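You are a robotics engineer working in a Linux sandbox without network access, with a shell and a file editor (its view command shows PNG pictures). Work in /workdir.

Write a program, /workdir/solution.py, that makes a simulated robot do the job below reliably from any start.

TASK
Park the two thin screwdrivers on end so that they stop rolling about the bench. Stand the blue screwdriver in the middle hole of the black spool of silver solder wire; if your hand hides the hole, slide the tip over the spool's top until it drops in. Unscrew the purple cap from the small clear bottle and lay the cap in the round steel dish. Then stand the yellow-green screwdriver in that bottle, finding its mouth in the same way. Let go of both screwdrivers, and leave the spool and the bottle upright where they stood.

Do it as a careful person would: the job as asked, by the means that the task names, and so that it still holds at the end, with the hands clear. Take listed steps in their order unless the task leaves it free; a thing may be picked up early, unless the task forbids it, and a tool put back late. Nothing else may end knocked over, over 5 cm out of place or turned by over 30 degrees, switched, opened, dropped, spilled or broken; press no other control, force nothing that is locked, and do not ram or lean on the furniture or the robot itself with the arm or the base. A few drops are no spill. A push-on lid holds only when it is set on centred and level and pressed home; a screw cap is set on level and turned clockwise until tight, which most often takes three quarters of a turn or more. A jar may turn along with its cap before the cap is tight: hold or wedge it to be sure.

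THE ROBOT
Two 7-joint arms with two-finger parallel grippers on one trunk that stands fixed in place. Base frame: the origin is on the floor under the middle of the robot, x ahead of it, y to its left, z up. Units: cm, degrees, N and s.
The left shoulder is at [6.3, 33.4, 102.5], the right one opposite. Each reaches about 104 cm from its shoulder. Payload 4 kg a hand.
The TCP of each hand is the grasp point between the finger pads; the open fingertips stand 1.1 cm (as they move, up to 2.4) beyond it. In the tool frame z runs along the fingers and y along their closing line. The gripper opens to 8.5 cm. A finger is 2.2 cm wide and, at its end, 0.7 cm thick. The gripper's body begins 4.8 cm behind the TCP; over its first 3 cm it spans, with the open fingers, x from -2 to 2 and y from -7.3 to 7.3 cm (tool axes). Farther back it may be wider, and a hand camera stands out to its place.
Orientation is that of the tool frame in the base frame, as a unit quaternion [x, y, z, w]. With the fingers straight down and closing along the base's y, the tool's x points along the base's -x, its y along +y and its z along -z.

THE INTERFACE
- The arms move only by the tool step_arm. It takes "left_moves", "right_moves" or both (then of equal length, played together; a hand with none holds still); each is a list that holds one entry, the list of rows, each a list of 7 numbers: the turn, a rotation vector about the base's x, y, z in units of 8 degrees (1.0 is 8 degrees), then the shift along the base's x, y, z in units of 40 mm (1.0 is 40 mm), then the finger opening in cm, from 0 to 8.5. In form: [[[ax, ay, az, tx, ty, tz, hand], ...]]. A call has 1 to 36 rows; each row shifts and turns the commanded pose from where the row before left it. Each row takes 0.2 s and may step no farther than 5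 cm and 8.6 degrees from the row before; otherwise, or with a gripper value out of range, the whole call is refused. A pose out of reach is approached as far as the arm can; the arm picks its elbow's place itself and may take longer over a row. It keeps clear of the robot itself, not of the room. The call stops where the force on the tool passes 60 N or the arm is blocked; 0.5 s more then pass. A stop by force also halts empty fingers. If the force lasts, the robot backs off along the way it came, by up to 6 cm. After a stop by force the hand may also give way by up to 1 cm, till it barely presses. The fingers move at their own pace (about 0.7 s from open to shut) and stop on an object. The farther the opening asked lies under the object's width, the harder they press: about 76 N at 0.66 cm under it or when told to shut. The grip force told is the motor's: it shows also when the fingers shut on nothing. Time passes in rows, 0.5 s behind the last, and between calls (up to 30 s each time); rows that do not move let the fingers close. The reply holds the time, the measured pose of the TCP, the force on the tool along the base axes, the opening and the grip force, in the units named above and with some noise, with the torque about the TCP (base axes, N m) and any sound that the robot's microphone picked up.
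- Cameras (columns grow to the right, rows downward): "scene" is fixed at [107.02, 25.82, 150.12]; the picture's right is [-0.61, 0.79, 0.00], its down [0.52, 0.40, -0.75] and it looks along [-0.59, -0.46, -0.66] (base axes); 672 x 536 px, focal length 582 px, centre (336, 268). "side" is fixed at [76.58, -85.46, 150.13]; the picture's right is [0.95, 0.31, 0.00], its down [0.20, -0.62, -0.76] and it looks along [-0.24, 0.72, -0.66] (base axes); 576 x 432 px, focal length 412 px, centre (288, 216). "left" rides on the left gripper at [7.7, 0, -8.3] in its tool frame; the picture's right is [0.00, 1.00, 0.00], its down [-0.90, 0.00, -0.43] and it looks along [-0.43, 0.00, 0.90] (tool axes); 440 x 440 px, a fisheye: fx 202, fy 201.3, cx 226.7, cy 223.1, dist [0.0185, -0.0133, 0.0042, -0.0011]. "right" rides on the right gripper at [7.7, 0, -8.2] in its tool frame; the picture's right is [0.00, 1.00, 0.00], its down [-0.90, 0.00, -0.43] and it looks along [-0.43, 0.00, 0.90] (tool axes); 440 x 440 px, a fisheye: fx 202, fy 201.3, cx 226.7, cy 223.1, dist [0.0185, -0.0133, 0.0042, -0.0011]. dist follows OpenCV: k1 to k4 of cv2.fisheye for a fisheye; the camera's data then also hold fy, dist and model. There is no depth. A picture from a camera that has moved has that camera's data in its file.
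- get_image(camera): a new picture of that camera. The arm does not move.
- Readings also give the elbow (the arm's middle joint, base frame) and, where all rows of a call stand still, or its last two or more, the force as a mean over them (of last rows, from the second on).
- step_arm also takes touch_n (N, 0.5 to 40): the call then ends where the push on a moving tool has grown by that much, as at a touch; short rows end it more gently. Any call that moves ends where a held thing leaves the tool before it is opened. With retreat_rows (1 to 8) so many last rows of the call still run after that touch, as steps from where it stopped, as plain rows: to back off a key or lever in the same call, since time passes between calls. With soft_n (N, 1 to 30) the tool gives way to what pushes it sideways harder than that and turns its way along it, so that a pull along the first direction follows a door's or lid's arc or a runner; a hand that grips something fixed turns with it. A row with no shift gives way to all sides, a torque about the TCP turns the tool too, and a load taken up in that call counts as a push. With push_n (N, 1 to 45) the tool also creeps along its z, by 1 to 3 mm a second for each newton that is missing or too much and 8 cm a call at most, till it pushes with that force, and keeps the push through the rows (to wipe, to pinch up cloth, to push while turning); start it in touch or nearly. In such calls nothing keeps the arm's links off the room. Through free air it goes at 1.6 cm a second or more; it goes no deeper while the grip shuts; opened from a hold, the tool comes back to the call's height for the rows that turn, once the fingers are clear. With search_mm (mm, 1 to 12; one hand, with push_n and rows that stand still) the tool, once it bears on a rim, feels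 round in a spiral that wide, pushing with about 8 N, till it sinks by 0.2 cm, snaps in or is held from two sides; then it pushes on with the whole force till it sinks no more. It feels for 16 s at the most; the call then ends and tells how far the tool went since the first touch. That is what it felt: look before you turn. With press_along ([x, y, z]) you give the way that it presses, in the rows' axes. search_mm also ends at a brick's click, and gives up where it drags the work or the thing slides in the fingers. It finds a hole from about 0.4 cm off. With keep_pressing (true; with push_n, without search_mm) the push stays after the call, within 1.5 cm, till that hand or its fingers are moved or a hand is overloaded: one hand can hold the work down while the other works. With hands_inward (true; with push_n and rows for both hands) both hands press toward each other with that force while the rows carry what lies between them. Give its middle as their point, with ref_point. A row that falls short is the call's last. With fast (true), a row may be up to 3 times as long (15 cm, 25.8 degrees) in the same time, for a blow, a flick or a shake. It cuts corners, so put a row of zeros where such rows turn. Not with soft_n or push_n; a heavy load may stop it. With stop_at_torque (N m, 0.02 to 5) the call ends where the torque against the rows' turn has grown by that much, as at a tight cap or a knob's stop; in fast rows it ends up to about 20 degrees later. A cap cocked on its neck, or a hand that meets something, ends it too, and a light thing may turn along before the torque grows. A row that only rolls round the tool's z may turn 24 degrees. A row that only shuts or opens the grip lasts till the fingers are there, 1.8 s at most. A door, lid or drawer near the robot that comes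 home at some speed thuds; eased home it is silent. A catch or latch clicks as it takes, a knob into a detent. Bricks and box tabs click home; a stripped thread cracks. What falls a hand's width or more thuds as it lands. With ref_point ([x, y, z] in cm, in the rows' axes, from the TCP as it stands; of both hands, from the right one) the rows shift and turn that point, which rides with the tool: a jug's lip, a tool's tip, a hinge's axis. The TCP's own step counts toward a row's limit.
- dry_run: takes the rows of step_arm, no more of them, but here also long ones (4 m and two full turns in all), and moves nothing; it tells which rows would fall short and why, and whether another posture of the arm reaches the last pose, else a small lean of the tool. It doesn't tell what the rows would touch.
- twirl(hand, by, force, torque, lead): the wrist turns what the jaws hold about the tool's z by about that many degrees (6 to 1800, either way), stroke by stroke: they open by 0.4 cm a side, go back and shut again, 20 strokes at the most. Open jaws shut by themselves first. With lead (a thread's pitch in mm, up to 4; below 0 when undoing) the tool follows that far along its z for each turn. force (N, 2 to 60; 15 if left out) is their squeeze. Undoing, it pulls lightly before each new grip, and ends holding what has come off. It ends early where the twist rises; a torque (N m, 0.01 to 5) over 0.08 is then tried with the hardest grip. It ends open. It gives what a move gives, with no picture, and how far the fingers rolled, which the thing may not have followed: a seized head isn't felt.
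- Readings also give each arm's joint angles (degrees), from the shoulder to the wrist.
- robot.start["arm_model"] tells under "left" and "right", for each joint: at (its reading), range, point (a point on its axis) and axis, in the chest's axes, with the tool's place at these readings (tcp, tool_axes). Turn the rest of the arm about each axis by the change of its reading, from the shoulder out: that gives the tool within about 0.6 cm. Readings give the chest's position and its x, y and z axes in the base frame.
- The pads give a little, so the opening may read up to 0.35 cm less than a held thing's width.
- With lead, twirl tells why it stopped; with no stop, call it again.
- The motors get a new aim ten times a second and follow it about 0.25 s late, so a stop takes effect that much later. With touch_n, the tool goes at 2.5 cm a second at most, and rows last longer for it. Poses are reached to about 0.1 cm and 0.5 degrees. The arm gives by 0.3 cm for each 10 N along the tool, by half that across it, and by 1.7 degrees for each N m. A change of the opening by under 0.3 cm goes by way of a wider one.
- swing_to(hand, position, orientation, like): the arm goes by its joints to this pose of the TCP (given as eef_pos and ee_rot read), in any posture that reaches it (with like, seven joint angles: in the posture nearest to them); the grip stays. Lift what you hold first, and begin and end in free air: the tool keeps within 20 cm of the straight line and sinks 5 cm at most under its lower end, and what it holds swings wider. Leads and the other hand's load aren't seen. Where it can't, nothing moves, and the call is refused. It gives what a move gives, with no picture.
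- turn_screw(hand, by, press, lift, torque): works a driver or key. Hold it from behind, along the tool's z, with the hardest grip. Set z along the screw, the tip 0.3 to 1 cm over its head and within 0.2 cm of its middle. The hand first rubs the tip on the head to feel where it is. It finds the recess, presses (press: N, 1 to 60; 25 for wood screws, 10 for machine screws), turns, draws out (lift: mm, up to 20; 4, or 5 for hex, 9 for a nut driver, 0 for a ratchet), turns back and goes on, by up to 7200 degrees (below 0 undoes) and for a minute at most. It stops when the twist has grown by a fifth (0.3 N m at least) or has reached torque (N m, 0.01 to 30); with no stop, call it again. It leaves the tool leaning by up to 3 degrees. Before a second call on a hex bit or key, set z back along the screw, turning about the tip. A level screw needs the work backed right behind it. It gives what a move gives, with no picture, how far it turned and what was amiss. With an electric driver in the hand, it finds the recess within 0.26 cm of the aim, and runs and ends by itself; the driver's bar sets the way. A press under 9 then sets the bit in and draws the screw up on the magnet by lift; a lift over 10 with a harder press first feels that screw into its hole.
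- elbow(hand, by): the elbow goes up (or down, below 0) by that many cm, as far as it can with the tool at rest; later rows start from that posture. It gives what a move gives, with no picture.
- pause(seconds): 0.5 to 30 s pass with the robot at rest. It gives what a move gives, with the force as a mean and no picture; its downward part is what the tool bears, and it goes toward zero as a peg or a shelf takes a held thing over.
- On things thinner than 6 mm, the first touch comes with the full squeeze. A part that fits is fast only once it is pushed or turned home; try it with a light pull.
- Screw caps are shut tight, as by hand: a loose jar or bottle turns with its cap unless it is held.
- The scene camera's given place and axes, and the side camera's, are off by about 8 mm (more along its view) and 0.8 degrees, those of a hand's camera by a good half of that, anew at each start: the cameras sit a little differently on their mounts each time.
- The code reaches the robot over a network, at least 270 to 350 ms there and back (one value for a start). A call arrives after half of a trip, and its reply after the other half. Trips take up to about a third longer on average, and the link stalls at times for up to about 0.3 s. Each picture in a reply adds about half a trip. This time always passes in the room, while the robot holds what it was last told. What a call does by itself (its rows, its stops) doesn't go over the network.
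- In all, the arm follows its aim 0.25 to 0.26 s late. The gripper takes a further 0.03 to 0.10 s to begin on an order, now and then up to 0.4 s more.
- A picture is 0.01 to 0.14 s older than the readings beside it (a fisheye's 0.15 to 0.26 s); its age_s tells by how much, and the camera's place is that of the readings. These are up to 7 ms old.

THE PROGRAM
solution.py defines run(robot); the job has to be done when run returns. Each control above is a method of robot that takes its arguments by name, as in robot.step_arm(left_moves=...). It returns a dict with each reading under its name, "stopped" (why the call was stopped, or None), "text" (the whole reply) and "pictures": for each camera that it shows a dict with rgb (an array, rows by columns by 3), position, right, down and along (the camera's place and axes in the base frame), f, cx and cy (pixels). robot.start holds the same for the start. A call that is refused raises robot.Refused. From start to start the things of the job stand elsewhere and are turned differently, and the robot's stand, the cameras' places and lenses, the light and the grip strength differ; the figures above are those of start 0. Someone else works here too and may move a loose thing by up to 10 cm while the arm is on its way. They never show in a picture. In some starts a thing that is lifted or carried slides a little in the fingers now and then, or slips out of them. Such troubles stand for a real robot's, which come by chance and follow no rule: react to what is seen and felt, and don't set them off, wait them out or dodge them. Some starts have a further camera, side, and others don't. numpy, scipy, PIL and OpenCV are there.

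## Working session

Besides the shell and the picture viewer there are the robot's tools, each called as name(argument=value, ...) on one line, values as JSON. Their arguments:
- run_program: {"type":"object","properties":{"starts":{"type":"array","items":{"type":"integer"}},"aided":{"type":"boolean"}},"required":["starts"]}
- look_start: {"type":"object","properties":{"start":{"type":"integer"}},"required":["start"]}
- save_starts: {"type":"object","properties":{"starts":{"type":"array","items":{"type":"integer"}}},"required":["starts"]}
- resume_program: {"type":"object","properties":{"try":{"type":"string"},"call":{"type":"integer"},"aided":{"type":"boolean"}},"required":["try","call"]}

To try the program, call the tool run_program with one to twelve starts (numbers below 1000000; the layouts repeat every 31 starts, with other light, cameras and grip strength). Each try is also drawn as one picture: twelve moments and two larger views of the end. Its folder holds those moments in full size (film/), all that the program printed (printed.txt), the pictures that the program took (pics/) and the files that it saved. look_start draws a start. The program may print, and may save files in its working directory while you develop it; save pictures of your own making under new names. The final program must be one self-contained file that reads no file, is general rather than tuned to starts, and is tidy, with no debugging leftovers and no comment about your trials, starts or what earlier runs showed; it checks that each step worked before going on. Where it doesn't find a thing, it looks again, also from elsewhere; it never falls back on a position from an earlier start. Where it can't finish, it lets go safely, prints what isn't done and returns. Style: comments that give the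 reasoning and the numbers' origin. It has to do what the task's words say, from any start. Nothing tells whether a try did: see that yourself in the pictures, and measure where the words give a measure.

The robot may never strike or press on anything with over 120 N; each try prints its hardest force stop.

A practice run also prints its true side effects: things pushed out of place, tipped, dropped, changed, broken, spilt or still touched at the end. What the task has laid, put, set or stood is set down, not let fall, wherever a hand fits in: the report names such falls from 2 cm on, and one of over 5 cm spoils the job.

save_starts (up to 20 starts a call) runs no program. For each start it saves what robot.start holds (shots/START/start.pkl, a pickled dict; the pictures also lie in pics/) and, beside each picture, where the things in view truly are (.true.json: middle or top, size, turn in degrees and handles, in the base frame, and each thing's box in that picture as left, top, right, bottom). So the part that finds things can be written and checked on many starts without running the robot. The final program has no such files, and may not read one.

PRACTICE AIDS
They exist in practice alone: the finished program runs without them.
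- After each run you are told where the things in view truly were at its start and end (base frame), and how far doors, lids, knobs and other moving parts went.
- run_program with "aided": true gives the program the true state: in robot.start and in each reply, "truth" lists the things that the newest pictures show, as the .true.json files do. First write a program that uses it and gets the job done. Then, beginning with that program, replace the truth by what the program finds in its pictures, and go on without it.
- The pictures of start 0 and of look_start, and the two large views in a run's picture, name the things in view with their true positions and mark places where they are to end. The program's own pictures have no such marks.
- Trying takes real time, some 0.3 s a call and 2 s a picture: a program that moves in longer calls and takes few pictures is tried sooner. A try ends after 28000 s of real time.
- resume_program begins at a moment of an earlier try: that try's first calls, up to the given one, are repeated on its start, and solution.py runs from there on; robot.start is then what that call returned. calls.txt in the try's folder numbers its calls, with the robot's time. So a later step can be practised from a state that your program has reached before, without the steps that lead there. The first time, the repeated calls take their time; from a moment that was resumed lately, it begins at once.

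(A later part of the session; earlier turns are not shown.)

```bash
cd /workdir && cat src/50_plan.py
```

```text
# ---------------------------------------------------------------------------------------- planning
# Each planner lists many candidate poses, drops those out of reach or too near to something, and
# ranks the rest. Scores are in arbitrary points; room to spare counts up to a comfortable amount.

PICK_GAP = 3.2       # leaves a good centimetre on either side of a handle
PICK_RISE = 5.0      # the hand takes its last look from this far over the grasp
TIP_LIFT = 0.08      # the fingertips' height over the bench as they close
HOVER = 2.5          # the tip's height over the hole while it is lined up; allows for a slide in the fingers
RETREAT = 5.0        # takes the fingertips 2 cm clear of a let-go screwdriver that leans their way
LET_GO_GAP = 4.5
ARM_GAP = 1.5        # room between the arms on top of that to things: the balls cover them only roughly
GOOD_PLAN = 7.0      # of the 11.5 points that a grasp and its standing pose can get together
CHANCE = np.random.default_rng(0)


def ranked(scores):
    """The indices of the possible candidates, best first."""
    return np.argsort(-scores)[:np.isfinite(scores).sum()]


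def merit(slack, clearance):
    """Points for room to spare; minus infinity where there is too little."""
    points = 1.0 * np.minimum(slack, 2.0) + 1.5 * np.minimum(clearance, 2.5)
    return np.where((slack > 0) & (clearance > 0.5), points, -np.inf)


def rate(arm, room, stations, other=None, fingers_on_bench=False):
    """The merit of candidates that each have to pass several stations, given as (poses, gap)."""
    slack = np.min([arm.slack(poses) for poses, _ in stations], 0)
    clearance = np.zeros_like(slack)
    live = np.flatnonzero(slack > 0)
    if len(live):
        bodies = [arm.balls(poses.pick(live), gap) for poses, gap in stations]
        gaps = [room.clearance(body, fingers_on_bench) for body in bodies]
        if other is not None:
            gaps += [ball_gap(body, other) - ARM_GAP for body in bodies]
        clearance[live] = np.min(gaps, 0)
    return merit(slack, clearance) - room.whim * CHANCE.random(len(slack))


Grasp = namedtuple("Grasp", "score hand pose rod")  # rod: the screwdriver in tool axes


def grasps(hand, arm, room, driver, rod, grip_at, leans, skews=(0,)):
    """Ways to pinch a lying screwdriver, best first.

    The hand leans along the screwdriver, so that both fingertips come down to the bench. It may roll
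    a little, too: up to 8 degrees the higher pad still reaches below the handle's middle.
    A skewed grasp turns the screwdriver into line as the fingers close.
    """
    lean, spin, roll, skew = combinations(leans, (0, 180), (0, -4, 4, -8, 8), skews)
    azimuth = heading(rod.axis) + skew
    r = leaning(azimuth, lean, spin, roll)
    along = rot_z(azimuth)[..., 0]
    # The pads meet the handle on a short line across their lowest corner; find the middle of that line.
    slant, rolled = np.radians(np.maximum(np.abs(lean), 0.01)), np.radians(np.abs(roll))
    depth = (driver.radius - TIP_LIFT - (driver.radius + FINGER_THICKNESS) * np.sin(rolled)) / np.cos(rolled)
    behind = depth * np.tan(slant)
    ahead = np.minimum(depth / np.tan(slant), 2 * FINGER_HALF_WIDTH / np.cos(slant) - behind)
    toward = np.where(lean >= 0, 1.0, -1.0)
    middle = at_height(rod.butt + grip_at * rod.axis, room.bench + driver.radius)
    below = -(rot_z(azimuth) @ rot_x(roll))[..., 2]
    corner = middle - along * (toward * (ahead - behind) / 2)[:, None] + below * depth[:, None]
    corner_in_tool = np.stack([-FINGER_HALF_WIDTH * toward * np.where(spin == 0, 1, -1), 0 * lean,
                               0 * lean + fingertip_reach(2 * driver.radius)], -1)
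    poses = pose_with(r, corner_in_tool, corner)
    stations = [(arm.drawn_in(poses.shifted(rise * UP)), PICK_GAP) for rise in (PICK_RISE / 2, PICK_RISE)]
    score = rate(arm, room, [(poses, PICK_GAP), (poses.shifted(1.5 * UP), PICK_GAP)] + stations, None, True)
    score -= ((lean - 12) / 35) ** 2 + 0.35 * np.abs(roll) + 0.15 * np.abs(skew)
    found = []
    for k in ranked(score):
        pose = poses.pick(k)
        held = Rod((middle - grip_at * along[k] - pose.p) @ pose.r, along[k] @ pose.r)
        found.append(Grasp(score[k], hand, pose, held))
    return found


# The fingers point toward `azimuth`, and the screwdriver's butt leans by `tilt` in the direction `toward`.
Stance = namedtuple("Stance", "score azimuth toward tilt")
Standing = namedtuple("Standing", "hover down rest away")
# In the spool's short hole the screwdriver comes to rest at 22 degrees. If it falls there from
# upright, the step of its handle may catch on the rim and lever the tip up. So it goes in leaning,
# with the tip ending near the far wall, and is tipped nearly all the way before it is let go.
SPOOL_TILT, SPOOL_TILT_ON = 12.0, 5.0
LEAN_WAYS = np.arange(0, 360, 30)


def tipped(toward, tilt):
    return rot_z(toward) @ rot_y(tilt) @ rot_z(-toward)


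def finger_room(driver, pose, foot):
    """How far a hand with a screwdriver may sink till its fingers' corners are 0.35 cm over the holder."""
    corners = itertools.product((-FINGER_HALF_WIDTH, FINGER_HALF_WIDTH), (-1.2, 1.2), (fingertip_reach(1.0), 0.0))
    return pose.points(list(corners))[..., 2].min(-1) - foot[2] - HOLDER_HEIGHT[driver.holder] - 0.35


def passes_hole(driver, rod, foot):
    """Whether a screwdriver goes through its holder's hole, give or take the 0.6 cm that it may be seen off."""
    through = meet_height(rod.butt, rod.axis, foot[2] + HOLDER_HEIGHT[driver.holder]) - foot
    return norm(through[:2]) < HOLDER_BORE[driver.holder] + 0.6


def tip_height(driver, rod, foot):
    """The height of a screwdriver's tip over its holder's floor."""
    return rod.butt[2] + driver.length * rod.axis[2] - foot[2] - HOLDER_FLOOR[driver.holder]


def standing_poses(driver, held, foot, stance):
    """The hand's stations: over the hole, down in it, at letting go, and drawn back."""
    holder, tip = driver.holder, held.butt + driver.length * held.axis
    forward = unit(UP - held.axis * held.axis[2])
    upright = rot_z(stance.azimuth) @ np.array([forward, np.cross(forward, held.axis), -held.axis])
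    r = tipped(stance.toward, stance.tilt) @ upright
    way = r @ held.axis
    over, under = (meet_height(foot + HOLDER_HEIGHT[holder] * UP, way, foot[2] + height)
                   for height in (HOLDER_HEIGHT[holder] + HOVER, HOLDER_FLOOR[holder]))
    down = pose_with(r, tip, under)
    if holder == "spool":
        rest = pose_with(tipped(stance.toward, SPOOL_TILT_ON) @ r, tip, under)
    else:
        rest = down = down.shifted(way * np.minimum(finger_room(driver, down, foot), 0)[..., None])
    return Standing(pose_with(r, tip, over), down, rest, rest.backed(RETREAT))


def plan_standing(arm, room, driver, held, foot, start, favour):
    """Stances for lowering a held screwdriver into its holder, best first.

    `favour` holds points for each of the LEAN_WAYS in the spool. The bottle has room for a lean of
    8 degrees, which may serve to raise or lower the wrist.
    """
    azimuths = np.arange(-180, 180, 10)
    if driver.holder == "spool":
        azimuth, toward, tilt = combinations(azimuths, LEAN_WAYS, [SPOOL_TILT])
        score = np.interp(toward, LEAN_WAYS, favour)
    else:
        azimuth, tilt = combinations(azimuths, (0, -4, 4, -8, 8))
        toward, score = azimuth, -0.3 * np.abs(tilt)
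    hover, _, rest, away = standing_poses(driver, held, foot, Stance(0, azimuth, toward, tilt))
    score += rate(arm, room.without(driver.holder), [(hover, 1.0), (rest, LET_GO_GAP), (away, LET_GO_GAP)])
    score -= np.abs(arm.joints(hover) - arm.joints(start))[:, 4:].sum(-1) / 250
    return [Stance(score[k], azimuth[k], toward[k], tilt[k]) for k in ranked(score)]


def plan_upending(arm, room, bench, driver, held, start, hover):
    """Poses with a lifted screwdriver upright and its tip low over open bench, on the way to `hover`; best first.

    While it lies level it hangs by the very edge of the pads, so that is no time to take it up high.
    """
    x, y, turn = combinations(np.arange(-20, 21, 4), np.arange(-20, 21, 4), np.arange(-60, 61, 20))
    tips = at_height(start.p, room.bench + 3.0) + np.stack([x, y, 0 * x], -1)
    poses = pose_with(rot_z(turn) @ hover.r, held.butt + driver.length * held.axis, tips)
    space = np.minimum(room.distance(tips), bench.edge_distance(tips) - 3.0)
    detour = sum(np.abs(arm.joints(poses) - arm.joints(end)).sum(-1) for end in (start, hover))
    score = rate(arm, room, [(poses, 1.0)]) + 0.5 * np.minimum(space, 8.0) - 0.1 * np.hypot(x, y) - detour / 60
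    return [poses.pick(k) for k in ranked(np.where(space > 3.0, score, -np.inf))]


def plan_direct(arms, room, driver, rod, foot, favour):
    """The best grasp with which the screwdriver can be stood in its holder, or None.

    The fingers have to point toward the tip or straight down: when the screwdriver is upright the
    hand then lies level or above it, clear of the bench.
    """
    best = None
    for hand, arm in arms.items():
        for grasp in grasps(hand, arm, room, driver, rod, driver.grip_at, range(0, 51, 10))[:8]:
            stances = plan_standing(arm, room, driver, grasp.rod, foot, grasp.pose, favour)
            if stances and (best is None or grasp.score + stances[0].score > best.score):
                best = grasp._replace(score=grasp.score + stances[0].score)
    return best


def plan_relay(arms, room, driver, rod, foot, favour, is_free):
    """A grasp and a pose to lay the screwdriver down at, such that it can be stood from there."""
    options = []
    for hand, arm in arms.items():
        # The nearer to the balance point, about 4.5 cm from the butt, the better it is held.
        found = [grasp._replace(score=grasp.score - 0.2 * abs(grip_at - 4.5))
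                 for grip_at in (1.2, 2.2, 4.5, driver.colour_span[1] - 1.7)
                 for grasp in grasps(hand, arm, room, driver, rod, grip_at, range(-50, 51, 10), (0, -15, 15, -30, 30))]
        options += sorted(found, key=lambda grasp: -grasp.score)[:3]
    x, y, turn = combinations(np.arange(-24, 25, 4), np.arange(-32, 33, 4), np.arange(-180, 180, 20))
    middle = rod.butt + rod.axis * driver.length / 2
    middles = middle + np.stack([x, y, 0 * x], -1)
    for grasp in sorted(options, key=lambda grasp: -grasp.score):
        arm = arms[grasp.hand]
        poses = pose_with(rot_z(turn) @ grasp.pose.r, grasp.rod.butt + grasp.rod.axis * driver.length / 2, middles)
        line = poses.points(grasp.rod.butt + np.linspace(0, driver.length, 5)[:, None] * grasp.rod.axis)
        axes = poses.r @ grasp.rod.axis
        space = room.distance(line).min(-1)
        # A quick test that some hand has an easy grasp there saves most of the full plans.
        easy = np.max([other.slack(Pose(line[:, 1] + 2 * UP, leaning(np.degrees(np.arctan2(axes[:, 1], axes[:, 0])), 20, 180)))
                       for other in arms.values()], 0)
        live = np.flatnonzero(is_free(line).all(-1) & (space > 3) & (easy > 1) & (arm.slack(poses) > 0))
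        if not len(live):
            continue
        spots = poses.pick(live)
        score = rate(arm, room, [(spots, PICK_GAP), (spots.shifted(PICK_RISE * UP), PICK_GAP)], None, True)
        score += (0.4 * np.minimum(space, 9) - 0.08 * np.hypot(x, y) - np.abs(turn) / 120)[live]
        for k in ranked(score)[:12]:
            then = plan_direct(arms, room, driver, Rod(line[live[k], 0], axes[live[k]]), foot, favour)
            if then is not None and then.score > GOOD_PLAN:
                return grasp, spots.pick(k)
    return None


HOLD_GAP, CAP_GAP = 7.5, 5.4   # openings with which the fingers go round the bottle and the cap
HOLD_BACK = 7.0                # the holding hand comes in and leaves along its fingers by this much
CAP_LET_GO = 4.6
CAP_RISE = 4.0
OVER_DISH = DISH_HEIGHT + 2.2
CAP_LEANS = [(0, 0), *itertools.product((10, 20, 30, 40, 50), (0, 180))]  # lean and spin of a hand on the cap
Uncapping = namedtuple("Uncapping", "score holder hold turner lean spin first stroke")


def bottle_grip(foot, azimuth, lean, height):
    """The holding hand's pose: the pads' front half on the bottle's body."""
    return pose_with(leaning(azimuth, lean), [0, 0, 0.9], foot + np.multiply.outer(height, UP))


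def cap_in_tool(lean):
    """The middle of the gripped cap in tool axes; the pads' lowest corner ends 0.25 cm over its edge."""
    lean = np.radians(lean)
    inset = (CAP_HEIGHT / 2 - 0.25 - FINGER_HALF_WIDTH * np.sin(lean)) / np.cos(lean)
    # A leaning pad meets the cap on the upright line through its lowest corner, shifted toward the middle.
    aside = 0.55 * np.sin(lean)
    return aside * np.cos(lean), fingertip_reach(2 * CAP_RADIUS) - inset - aside * np.sin(lean)


def cap_grip(middle, azimuth, lean, spin):
    x, z = cap_in_tool(lean)
    return pose_with(leaning(azimuth, lean, spin), [x if spin else -x, 0, z], middle)


def plan_dish(arm, room, grip, cap, dish, other=None):
    """Where in the dish, and turned how, to lay a cap held with the pose `grip`: (score, pose), best first.

    `cap` is the cap's middle in tool axes. The poses are for the cap resting at the bench's height.
    """
    turn, x, y = combinations(np.arange(-180, 180, 15), (0, -1.5, 1.5), (0, -1.5, 1.5))
    spots = at_height(dish, room.bench + CAP_HEIGHT / 2) + np.stack([x, y, 0 * x], -1)
    poses = pose_with(rot_z(turn) @ grip.r, cap, spots)
    stations = [(poses.shifted(rise * UP), CAP_LET_GO) for rise in (0.2, OVER_DISH)]
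    score = rate(arm, room, stations, other, True) - 0.5 * np.hypot(x, y)
    score -= np.abs(arm.joints(poses) - arm.joints(grip))[:, 4:].sum(-1) / 250
    return [(score[k], poses.pick(k)) for k in ranked(score)]


def plan_cap_pick(arms, room, foot, dish):
    """The best grasp of a loose cap with which it can be laid in the dish, or None."""
    best = None
    middle = foot + CAP_HEIGHT / 2 * UP
    for (hand, arm), (lean, spin) in itertools.product(arms.items(), CAP_LEANS):
        grips = cap_grip(middle, np.arange(-180.0, 180.0, 15.0), lean, spin)
        stations = [(grips, CAP_GAP), (arm.drawn_in(grips.shifted(PICK_RISE * UP)), CAP_GAP)]
        scores = rate(arm, room, stations, None, True) - (lean / 25) ** 2 - np.abs(arm.joints(grips)[:, 6]) / 250
        for k in ranked(scores)[:1]:
            grip = grips.pick(k)
            for score, _ in plan_dish(arm, room, grip, (middle - grip.p) @ grip.r, dish)[:1]:
                if best is None or scores[k] + score > best.score:
                    best = Grasp(scores[k] + score, hand, grip, None)
    return best


def longest_stroke(points, joints, most):
    """The best run of neighbouring candidates that a wrist passes without a jump: (score, first, steps)."""
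    best = (-np.inf, 0, 0)
    smooth = np.abs(np.roll(joints, -1, 0) - joints).max(-1) < 40
    worst = points
    for steps in range(1, most + 1):
        worst = np.where(np.roll(smooth, 1 - steps), np.minimum(worst, np.roll(points, -steps)), -np.inf)
        if steps >= 3:
            best = max(best, (worst.max() + 2.0 * np.log(steps), int(worst.argmax()), steps))
    return best


def plan_uncapping(arms, room, foot, dish):
    """Ways to unscrew the cap, best first. `room` is without the bottle.

    One hand holds the body from the side, nearly level so that its camera stays clear of the other.
    That one grips the cap from above. Where it can't reach straight down it leans, and its wrist then
    goes round the bottle's axis in each stroke.
    """
    plans = []
    azimuths = np.arange(-180.0, 180.0, 10.0)
    cap = foot + (CAP_TOP - CAP_HEIGHT / 2) * UP
    for holder in HANDS:
        arm, turner = arms[holder], arms[OTHER[holder]]
        azimuth, lean, height = combinations(azimuths, (70, 78, 86), (5.5, 6.6))
        holds = bottle_grip(foot, azimuth, lean, height)
        hold_score = rate(arm, room, [(holds.backed(back), HOLD_GAP) for back in (0, HOLD_BACK / 2, HOLD_BACK)])
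        live = np.flatnonzero(hold_score > hold_score.max() - 2.5)
        for cap_lean, spin in CAP_LEANS:
            grips = cap_grip(cap, azimuths, cap_lean, spin)
            alone = rate(turner, room, [(grips, CAP_GAP), (grips.shifted(2.5 * UP), CAP_GAP)])
            if not len(live) or not np.isfinite(alone).any():
                continue
            grip = grips.pick(alone.argmax())
            to_dish = plan_dish(turner, room, grip, (cap - grip.p) @ grip.r, dish)
            body, joints = turner.balls(grips, CAP_GAP), turner.joints(grips)
            for k in live if to_dish else []:
                apart = ball_gap(body, arm.balls(holds.pick(k), 2 * BOTTLE_RADIUS))
                score, first, steps = longest_stroke(alone + merit(2.0, apart - 0.5), joints, 12)
                score += hold_score[k] + 0.3 * to_dish[0][0] - (cap_lean / 25) ** 2
                if np.isfinite(score):
                    plans.append(Uncapping(score, holder, (azimuth[k], lean[k], height[k]), OTHER[holder],
                                           cap_lean, spin, azimuths[first], 10.0 * steps))
    return sorted(plans, key=lambda plan: -plan.score)


def plan_lean(arms, room):
    """Points, from zero down, for each way that the blue screwdriver may lean in the spool.

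    It should leave room for the hands on the bottle, and for picking up the other screwdriver.
    """
    things, favour = room.things, []
    for toward in LEAN_WAYS:
        axis = -tipped(toward, 22.0) @ UP
        rod = Rod(things["spool"] - SPOOL_HOLE * level(toward) - BLUE.length * axis, axis)
        plans = plan_uncapping(arms, Room(room.bench, {**things, BLUE: rod}).without("bottle"),
                               things["bottle"], things["dish"])
        favour.append(max([0.0] + [plan.score for plan in plans[:1]])
                      + 0.25 * min(norm((rod.butt - things[GREEN].butt)[:2]), 14))
    return np.array(favour) - max(favour)


def plan_look(arm, room, start, targets, others, across=None):
    """Poses from which an open hand's camera sees all `targets` from near by, best first.

    `others` lists the other arm's balls, as it stands and as it is going to stand.
    `across` is a level line to look along, if it matters.
    From 35 degrees up, the known height of a thing tells its distance to 0.2 cm.
    """
    bearing, rise, distance = combinations(np.arange(0, 360, 20), (25, 35, 45, 55), (22, 28, 35, 45))
    sight = (rot_z(bearing) @ rot_y(rise))[..., 0]
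    eyes = np.mean(targets, 0) - sight * distance[:, None]
    rays = np.concatenate([target + (eyes - target)[:, None] * np.linspace(0.25, 1, 10)[:, None] for target in targets], 1)
    open_view = np.minimum(room.distance(rays).min(-1), ball_gap((rays, np.zeros(rays.shape[1])), others[0]))
    view_score = np.minimum(open_view, 2.0) - 0.15 * distance - 0.08 * np.abs(rise - 42)
    if across is not None:
        view_score += 8 * np.minimum(np.abs(sight @ across), 0.6)
    axes = leaning(*combinations(np.arange(0, 360, 20), (10, 35, 55, 75), np.arange(0, 360, 90)))
    # The fingers fill the picture's lower third, so aim for 14 degrees over its middle.
    centred = sight @ (axes @ (CAMERA_AXES_IN_TOOL @ [0, -0.24, 0.97])).T
    i, j = np.nonzero((centred > np.cos(np.radians(18))) & (open_view > 0.5)[:, None])
    poses = pose_with(axes[j], CAMERA_IN_TOOL, eyes[i])
    score = view_score[i] + 20 * centred[i, j] - np.abs(arm.joints(poses) - arm.joints(start)).sum(-1) / 200
    live = ranked(np.where(arm.slack(poses) > 0, score, -np.inf))[:600]
    poses = poses.pick(live)
    # Nothing is gained by looking from a tight spot: keep 4 cm more from the things and the other arm.
    centres, radii = pooled(others)
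    score = score[live] + rate(arm, room, [(poses, OPEN)], (centres, radii + 4.0))
    score += merit(2.0, room.clearance(arm.balls(poses, OPEN)) - 4.0)
    return [poses.pick(k) for k in ranked(score)]


def straight(start, goal, count):
    share = np.linspace(0, 1, count + 1)[:, None]
    return Pose(start.p + share * (goal.p - start.p), turned(share * turn_between(start.r, goal.r)) @ start.r)


def crossings(arm, start, goal):
    """Ways between two poses: straight, and with the wrist's joints turning evenly.

    The latter never meets a joint's end, where the shortest turn may.
    """
    q0, q1 = arm.joints(start), arm.joints(goal)
    count = int(max(3, norm(goal.p - start.p) / 2.0, np.abs(q1 - q0).max() / 5))
    line = straight(start, goal, count)
    share = np.linspace(0, 1, count + 1)[:, None]
    wrist = arm.wrist(start) + share * (arm.wrist(goal) - arm.wrist(start))
    r = arm.tool_axes(wrist, (q0 + share * (q1 - q0))[:, 4:])
    return line, Pose(line.p, r), Pose(wrist + arm.hand * r[..., 2], r)


def keeps_clear(clearance, wanted):
    """Whether a path has the wanted clearance; near its ends it may be as tight as they are."""
    index = np.arange(len(clearance))
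    ramps = [np.maximum(end + 0.25 * steps - 0.8, min(end, 0.6) - 0.2)
             for end, steps in ((clearance[0], index), (clearance[-1], index[::-1]))]
    return clearance[-1] > 0.3 and (clearance >= np.minimum(np.minimum(*ramps), wanted)).all()


# The room that a path leaves to things and to the other arm, and the share of full speed on it.
Margins = namedtuple("Margins", "things arm speed")
ROOMY, TIGHT = Margins(2.5, 4.5, 1.0), Margins(1.0, 2.5, 0.4)


def plan_paths(arm, room, start, goal, then, gap, load, others, bench, margins):
    """Clear paths (up, across, down) from one pose to another, cheapest first.

    The poses in `then` are to follow, and must be clear of the other arm as well.
    With a load, low paths that stay over the bench are preferred: it is the least far to fall.
    """
    paths = []
    onward = paced(joined([goal, goal, *then]), 3.0, 15.0)
    for rise in (0, 3, 6, 10, 14, 19, 25, 32):
        cruise = min(start.p[2], goal.p[2]) + rise
        lifted, lowering = (arm.drawn_in(end.shifted(max(cruise - end.p[2], 0) * UP)) for end in (start, goal))
        for across in crossings(arm, lifted, lowering):
            if load is not None:  # the hand rises as the load's low end swings down
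                lowest = (across.points(load[:, :3])[..., 2] - load[:, 3]).min(-1, keepdims=True)
                across = across.shifted(np.maximum(room.bench + margins.things + 0.2 - lowest, 0) * UP)
            path = paced(joined([start, arm.drawn_in(across), goal]), 2.0, 5.0)
            slack, steps = arm.slack(path), np.abs(np.diff(arm.joints(path), axis=0))
            if slack.min() < min(slack[0], slack[-1], 0) - 0.3 or steps.max() > 40:
                continue
            whole, count = joined([path, onward]), len(slack)
            body = arm.balls(whole, gap, load)
            apart = ball_gap(body, others)
            if (apart[count:].min() > 0.5 and keeps_clear(apart[:count], margins.arm)
                    and keeps_clear(room.clearance(body)[:count], margins.things)):
                cost = norm(np.diff(path.p, axis=0)).sum() + 0.1 * steps.sum()
                if load is not None:
                    carried = path.points(load[:, :3]).mean(-2)
                    cost += 2 * carried[:, 2].mean() + np.maximum(6.0 - bench.edge_distance(carried), 0).sum()
                paths.append((cost, path))
        if len(paths) >= 4:
            break
    return [path for _, path in sorted(paths, key=lambda entry: entry[0])]
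```

```bash
cd /workdir && cat src/60_body.py && sed -n 1,250p src/70_job.py
```

```text
# -------------------------------------------------------------------------------- moving the robot

MOST_ROWS = 36
DONE, MET, CUT = range(3)  # how a move can end


class Body:
    """The robot's controls, with poses in place of rows."""

    def __init__(self, robot):
        self.robot = robot
        self.state = robot.start
        chest = np.array(robot.start["chest position"], float)
        self.arms = {hand: Arm(robot.start["arm_model"][hand], chest) for hand in HANDS}
        # Rows count from the commanded pose, which the robot does not report; it is tracked here.
        self.aim = {hand: self.pose(hand) for hand in HANDS}
        self.opening = {hand: OPEN for hand in HANDS}
        self.load = {hand: None for hand in HANDS}  # what a hand carries, as balls in tool axes
        self.fixed_cameras = [name for name in robot.start["pictures"] if name not in HANDS]
        self.camera_errors = {}

    # ---- readings

    def reading(self, hand, name):
        return np.array(self.state[f"{hand}_{name}"], float)

    def pose(self, hand):
        return Pose(self.reading(hand, "eef_pos"), Rotation.from_quat(self.reading(hand, "ee_rot")).as_matrix())

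    def gap(self, hand):
        return float(np.clip(self.reading(hand, "finger_gap"), 0, OPEN))

    def is_at(self, hand, goal, tolerance=1.0):
        now = self.pose(hand)
        return norm(goal.p - now.p) < tolerance and norm(turn_between(now.r, goal.r)) < 4 * tolerance

    def balls(self, hand, pose=None):
        """The arm's balls as it stands, or with its hand at a pose close by."""
        pose = self.pose(hand) if pose is None else pose
        return self.arms[hand].balls(pose, self.gap(hand), elbow=self.reading(hand, "elbow"))

    def balls_with_load(self, hand):
        return self.arms[hand].balls(self.pose(hand), self.gap(hand), self.load[hand], self.reading(hand, "elbow"))

    def view(self, camera):
        picture = self.ask("get_image", camera=camera)["pictures"][camera]
        return View(camera, picture, self.camera_errors, self.gap(camera) if camera in HANDS else OPEN,
                    pooled([self.balls(hand) for hand in HANDS if hand != camera]))

    def force(self, hand):
        """The force on the tool as a mean over a second, good to 0.3 N."""
        self.wait(1.0)
        return self.reading(hand, "mean force")

    def check_loads(self):
        """Even the thinnest handle keeps the fingers 0.45 cm apart."""
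        for hand in HANDS:
            if self.load[hand] is not None and self.gap(hand) < 0.25:
                self.load[hand] = None
                raise Setback(f"the {hand} hand has lost what it held")

    # ---- short moves

    def ask(self, control, **arguments):
        try:
            return getattr(self.robot, control)(**arguments)
        except self.robot.Refused as refusal:
            raise Setback(f"{control} was refused: {refusal}") from None

    def moves(self, hand, path):
        """A path as the rows of a call; they count turns in units of 8 degrees and shifts in units of 4 cm."""
        rows = np.column_stack([turn_between(path.r[:-1], path.r[1:]) / 8, np.diff(path.p, axis=0) / 4,
                                np.full(len(path.p) - 1, self.opening[hand])])
        return {f"{hand}_moves": [rows.tolist()]}

    def wait(self, seconds):
        self.state = self.ask("pause", seconds=seconds)
        self.check_loads()

    def settle(self):
        """Let the hands come to rest. They end within 0.2 cm of their aim, unless its track was lost."""
        self.wait(0.5)
        for hand in HANDS:
            if not self.is_at(hand, self.aim[hand], 0.3):
                self.aim[hand] = self.pose(hand)

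    def play(self, hand, path, **options):
        """Run a path with a row for each of its steps. Returns DONE, MET (something) or CUT (short otherwise)."""
        for leg in legs(path, MOST_ROWS):
            self.state = self.ask("step_arm", **self.moves(hand, leg), **options)
            stopped = self.state["stopped"]
            if stopped or any("out of reach" in key for key in self.state):
                # The commanded pose now lies on the path, as far along as the tool got.
                self.aim[hand] = nearest_on(leg, self.pose(hand))
                self.settle()
                return MET if stopped and "left the tool" not in stopped else CUT
            self.aim[hand] = leg.pick(-1)
            self.check_loads()
        return DONE

    def follow(self, hand, path, step=3.0, turn=7.5, touch=None):
        """Move along a path or straight to a pose, by `step` cm and `turn` degrees a row at most.

        With `touch` (N) the move ends where something is met, and tells whether it was.
        """
        path = paced(joined([self.aim[hand], path]), step, turn)
        met = self.play(hand, path, **({} if touch is None else {"touch_n": touch})) == MET
        if not (met and touch) and not self.is_at(hand, path.pick(-1)):
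            self.settle()
            raise Setback(f"the {hand} hand did not get to its pose")
        return met

    def shift(self, hand, by, step=1.0, touch=None):
        return self.follow(hand, self.arms[hand].drawn_in(self.aim[hand].shifted(by)), step, touch=touch)

    def creep(self, hand, goal):
        """Move slowly among the things, ready to stop at a push well over the 0.6 N of noise."""
        start = self.aim[hand]
        if self.follow(hand, goal, 0.5, touch=4.0):
            self.follow(hand, start, 0.7)
            raise Setback(f"the {hand} hand met something on its way")

    def grip(self, hand, opening):
        """Set the opening and wait for the fingers; returns the gap they end at."""
        opening = min(opening, OPEN)
        if opening > self.gap(hand):
            self.load[hand] = None
        if opening != self.opening[hand]:
            self.opening[hand] = opening
            self.play(hand, joined([self.aim[hand]] * 2))
        return self.gap(hand)

    # ---- long moves

    def can_follow(self, hand, poses):
        """Ask the controller whether the hand can go on through these poses."""
        return "short" not in self.ask("dry_run", **self.moves(hand, joined([self.aim[hand], *poses])))["text"]

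    def raise_elbow(self, hand):
        """Sideways moves swing the elbow out; bring it back to the top, where the plans count on it."""
        stray = self.arms[hand].elbow(self.aim[hand]) - self.reading(hand, "elbow")
        if norm(stray) > 5.0:
            self.state = self.ask("elbow", hand=hand, by=float(np.clip(stray[2] + 2.0, 2.0, 40.0)))

    def travel(self, hand, goal, room, bench=None, then=(), margins=ROOMY):
        """Go by a clear path to a pose from which the poses in `then` can follow. Tells whether it did."""
        paths = plan_paths(self.arms[hand], room, self.aim[hand], goal, then, self.gap(hand), self.load[hand],
                           self.balls_with_load(OTHER[hand]), bench, margins)
        if not paths:
            return False
        pace = margins.speed * np.array([3.5, 8.0] if self.load[hand] is None else [2.0, 6.0])
        for leg in legs(paths[0], 10):  # on 10 steps of 2 cm the elbow strays by 8 cm at most
            outcome = self.play(hand, paced(leg, *pace))
            if outcome == MET:
                raise Setback(f"the {hand} hand was stopped on its way")
            self.raise_elbow(hand)
            if outcome == CUT and self.play(hand, paced(joined([self.aim[hand], leg.pick(-1)]), *pace)) != DONE:
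                return False
        return not then or self.can_follow(hand, then)

    def is_twisted(self, hand):
        """Whether the wrist has flipped over into the other posture with the same pose."""
        return np.abs(self.reading(hand, "joint angles") - self.arms[hand].joints(self.pose(hand))).max() > 70

    def swing(self, hand, goal):
        """Go to a pose in free air by the joints, ending with the elbow up. Tells whether it went."""
        try:
            self.state = self.ask("swing_to", hand=hand, position=goal.p.tolist(),
                                  orientation=Rotation.from_matrix(goal.r).as_quat().tolist(),
                                  like=self.arms[hand].joints(goal).tolist())
        except Setback:
            return False
        self.aim[hand] = goal
        self.settle()
        return self.is_at(hand, goal)

    def park_pose(self, hand):
        """High in front of the shoulder, with the camera on this half of the bench and no joint near an end."""
        arm = self.arms[hand]
        return Pose(arm.shoulder + [53, -3 * arm.side, 4], leaning(-10 * arm.side, 30))

    def aside_pose(self, hand):
        """Drawn back and swung outward, to leave the whole bench to the other arm."""
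        arm = self.arms[hand]
        return Pose(arm.shoulder + [40, 26 * arm.side, 12], leaning(10 * arm.side, 30))

    def survey_poses(self, hand, z):
        """Poses at height z that show the bench to the camera from three very different sides."""
        arm = self.arms[hand]
        return [arm.drawn_in(Pose(at_height(arm.shoulder + [x, y * arm.side, 0], z),
                                  leaning(azimuth * arm.side, lean, spin * arm.side)))
                for x, y, azimuth, lean, spin in ((58, -20, -55, 40, 0), (56, -8, 0, 0, -150), (58, 0, 50, 45, 0))]


# ----------------------------------------------------------------------- keeping track of the bench

TALL = CAP_TOP + 2.0  # a hand that stays this high over the bench passes over everything on it
MOVED = 1.5           # a thing seen this far off has moved; even a half hidden one is found to 0.5 cm


class Scene:
    """Where the things are and what state they are in, and the moves that it takes to see that."""

    def __init__(self, body):
        self.body = body
        self.bench = None
        self.things = {}
        self.standing = set()  # the screwdrivers last seen standing in their holders
        self.capped = True
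        self.busy = set()      # hands that must stay where they are
        self.whim = 0.0

    def room(self, *without):
        return Room(self.bench.z, self.things, self.whim).without(*without)

    def get_ready(self):
        """Bring the arms into a known posture, calibrate the cameras and chart the bench."""
        body = self.body
        # The hand that is farther out goes first, which makes room for the other; each gets two tries.
        for hand in sorted(HANDS, key=lambda hand: -body.arms[hand].side * body.pose(hand).p[1]) * 2:
            if not body.is_at(hand, body.park_pose(hand)) or body.is_twisted(hand):
                body.swing(hand, body.park_pose(hand))
        views = [body.view(camera) for camera in (*HANDS, *body.fixed_cameras)]
        z = rough_height(views)
        above_all = Room(z + CAP_TOP, {})
        for hand in HANDS:
            for pose in body.survey_poses(hand, z + 22):
                if body.travel(hand, pose, above_all):
                    body.settle()
                    views.append(body.view(hand))
            body.travel(hand, body.park_pose(hand), above_all)
        z, disagreement = calibrate(views, body.camera_errors, z)
        if disagreement > 0.15:
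            raise Setback("the cameras do not agree on the bench")
        self.bench = Bench([view.read_colours(z) for view in views], z)

    def look(self, *hands):
        self.body.settle()
        return [self.body.view(camera).read_colours(self.bench.z) for camera in (*hands, *self.body.fixed_cameras)]

    def find(self, name, views, near=None):
        """Look for a thing in each state that it can be in: (score, place, whether standing or capped)."""
        if name == "bottle":
            capped, opened = (find_round(kind, views, self.bench, near) for kind in ("capped bottle", "open bottle"))
            # From one side, a loose cap passes for one on a bottle that stands nearer to the camera.
            if capped[0] > max(opened[0], 0) and (self.capped or norm(capped[1] - self.things[name]) < MOVED):
                return (*capped, True)
            return (*opened, False)
        if not isinstance(name, Driver):
            return (*find_round(name, views, self.bench, near), False)
        if name.holder in self.things and not (name.holder == "bottle" and self.capped):
            # In one view a standing screwdriver passes for a lying one, so standing is tested first.
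            score, rod = find_standing(name, views, self.things[name.holder])
            if score > FOUND:
                return score, rod, True
        return (*find_lying(name, views, self.bench, near), False)

    def record(self, name, place, state):
        self.things[name] = place
        if name == "bottle":
            self.capped = state
        elif state:
            self.standing.add(name)
        else:
            self.standing.discard(name)

    def recognise(self, name, views, sure=FOUND):
        """Find a thing near its last place or else anywhere, and record it. Tells whether it was found.

        A score of `sure` will do where it is expected: at its last place, or a screwdriver in its holder.
        """
        last = [middle_of(name, self.things[name])] if name in self.things else []
        for near in last + [None]:
            score, place, state = self.find(name, views, near)
            if score > sure:
                unmoved = near is not None and norm(middle_of(name, place) - near) < MOVED
                if score > CLEARLY or unmoved or (state and isinstance(name, Driver)):
                    self.record(name, place, state)
                    return True
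        return False

    def locate(self, name, views):
        """Find a thing in these views, or failing that from close by, or from all round the bench."""
        if self.recognise(name, views, CLEARLY):
            return
        last = self.things.get(name)
        guess = self.find(name, views)[1]
        for place in (last, guess):
            if place is not None and self.recognise(name, self.close_look(middle_of(name, place))):
                return
        for hand in HANDS:
            for pose in self.body.survey_poses(hand, self.bench.z + 22) + [self.body.aside_pose(hand)]:
                if self.go(hand, pose) and self.recognise(name, self.look(hand), CLEARLY):
                    return
        self.standing.discard(name)
        raise Setback(f"the {label(name)} is nowhere to be seen")

    def close_look(self, target):
        for hand in sorted(HANDS, key=lambda hand: norm(self.body.arms[hand].shoulder - target)):
            if self.watch(hand, [target]):
                break
        return self.look(*HANDS)

    def watch(self, hand, targets, coming=(), across=None):
        """Bring a free hand's camera to bear on points, clear of the poses that the other hand has `coming`."""
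        body, other = self.body, OTHER[hand]
        body.grip(hand, OPEN)
        others = [body.balls(other, pose) for pose in (None, *coming)]
        poses = plan_look(body.arms[hand], self.room(), body.pose(hand), targets, others, across)
        return any(body.travel(hand, pose, self.room()) for pose in poses[:24:3])

    def refresh(self, views, target):
        """Measure the `target` anew and check that nothing was moved, which would spoil the present plan."""
        for name, old in list(self.things.items()):
            if name == "cap" and name != target:
                continue  # it lies in the dish, where it is in nobody's way
            score, place, state = self.find(name, views, middle_of(name, old))
            if name == target and score < FOUND:
                raise Setback(f"the {label(name)} is not where it was")
            if score > (FOUND if name == target else CLEARLY):
                shift = norm(middle_of(name, place) - middle_of(name, old))
                if shift > MOVED or (name == target and isinstance(name, Driver) and angle_between(place.axis, old.axis) > 12):
                    self.record(name, place, state)
                    raise Setback(f"the {label(name)} has moved")
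                if name == target:
                    self.things[name] = place

    def go(self, hand, goal, then=()):
        """Travel to a pose: if need be after the other arm has made way, by the park pose, or by a tight path."""
        body, other = self.body, OTHER[hand]

        def travel(margins):
            return body.travel(hand, goal, self.room(), self.bench, then, margins)

        detours = []
        if other not in self.busy and not body.is_at(other, body.aside_pose(other)):
            detours += [(other, body.park_pose(other)), (other, body.aside_pose(other))]
        detours.append((hand, body.park_pose(hand)))
        if travel(ROOMY):
            return True
        for mover, pose in detours:
            # These poses lie beyond the bench's edge, so they are for empty hands only.
            if body.load[mover] is None and not body.is_at(mover, pose) and not body.is_at(hand, goal):
                if body.travel(mover, pose, self.room()) and travel(ROOMY):
                    return True
        return travel(TIGHT)

    def approach(self, hand, goal, then, target):
        """Go to a pose close to a thing, with a look before dipping among the things and one on arrival."""
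        arm = self.body.arms[hand]
        above = arm.drawn_in(goal.shifted(max(self.bench.z + TALL + 3.0 - goal.p[2], 0) * UP))
        if above.p[2] > goal.p[2] + 2 and self.go(hand, above, [goal, *then]):
            self.refresh(self.look(*HANDS), None)
        if not self.go(hand, goal, then):
            return False
        self.refresh(self.look(*HANDS), target)
        return True

    def park(self):
        """Lift both hands clear, the higher one first; it may have to make way for the other once more."""
        body = self.body
        for hand in sorted(HANDS, key=lambda hand: -body.pose(hand).p[2]) * 2:
            if not body.is_at(hand, body.park_pose(hand)):
                self.go(hand, body.park_pose(hand))
        for hand in HANDS:
            if not body.is_at(hand, body.park_pose(hand)) or body.is_twisted(hand):
                body.shift(hand, max(self.bench.z + TALL + 8 - body.pose(hand).p[2], 1) * UP, touch=6.0)
                if not body.swing(hand, body.park_pose(hand)):
                    raise Setback(f"the {hand} hand finds no way back")
            body.grip(hand, OPEN)

    def survey(self, names):
        """With the hands clear, find these things afresh."""
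        self.park()
        views = self.look(*HANDS)
        for name in names:
            if name == "cap" and self.capped:
                self.things.pop("cap", None)
            else:
                self.locate(name, views)


def label(name):
    return name.name if isinstance(name, Driver) else name


def middle_of(name, place):
    """The point to look at for a thing."""
    if isinstance(name, Driver):
        return place.butt + np.mean(name.colour_span) * place.axis
    return place + {"spool": SPOOL_HEIGHT, "bottle": COLLAR_HEIGHT, "dish": DISH_HEIGHT, "cap": CAP_HEIGHT}[name] * UP


# ----------------------------------------------------------------------------------------- the job

THREAD_LEAD = 0.45  # how far the cap rises in one turn


class Job:
    """The steps of the job. Each leaves both hands empty, whether it works or raises a Setback."""

    def __init__(self, robot):
        self.body = Body(robot)
        self.scene = Scene(self.body)

    # ---- screwdrivers

    def stand(self, driver):
        """Stand a lying screwdriver in its holder, or first lay it where a hand can do that."""
        scene, arms = self.scene, self.body.arms
        room, rod, foot = scene.room(driver), scene.things[driver], scene.things[driver.holder]
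        favour = plan_lean(arms, room) if driver is BLUE else None
        grasp, spot = plan_direct(arms, room, driver, rod, foot, favour), None
        if grasp is None or grasp.score < GOOD_PLAN:
            is_free = scene.bench.bare_spots(scene.look(*HANDS), driver, rod)
            grasp, spot = plan_relay(arms, room, driver, rod, foot, favour, is_free) or (grasp, None)
        if grasp is None:
            raise Setback(f"no hand can get at the {driver.name}")
        picked_at = self.pick(driver, grasp)
        try:
            self.body.shift(grasp.hand, 3.0 * UP, 0.7)
            if spot is None:
                self.insert(driver, grasp.hand, grasp.rod, favour)
        finally:
            if self.body.load[grasp.hand] is not None:
                laid_at = self.lay_down(grasp.hand, [picked_at] if spot is None else [spot, picked_at], PICK_GAP)
                scene.things[driver] = rod_in_room(laid_at, grasp.rod)

    def pick(self, driver, grasp):
        """Pinch a lying screwdriver; returns the pose that it was taken at."""
        body, scene, hand = self.body, self.scene, grasp.hand
        planned = scene.things[driver]
        body.grip(hand, PICK_GAP)
        if not scene.approach(hand, body.arms[hand].drawn_in(grasp.pose.shifted(PICK_RISE * UP)), [grasp.pose], driver):
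            raise Setback(f"there is no way to the {driver.name}")
        seen = scene.things[driver]
        pose = grasp.pose.swung(rot_z(heading(seen.axis) - heading(planned.axis)), planned.butt)
        pose = pose.shifted(seen.butt - planned.butt)
        body.follow(hand, pose.shifted(2.5 * UP), 1.0)
        body.creep(hand, pose.shifted(0.6 * UP))
        # The handle is too thin to trust the heights: feel for the bench, then ease off it.
        body.follow(hand, pose.shifted(-0.6 * UP), 0.07, touch=2.5)
```

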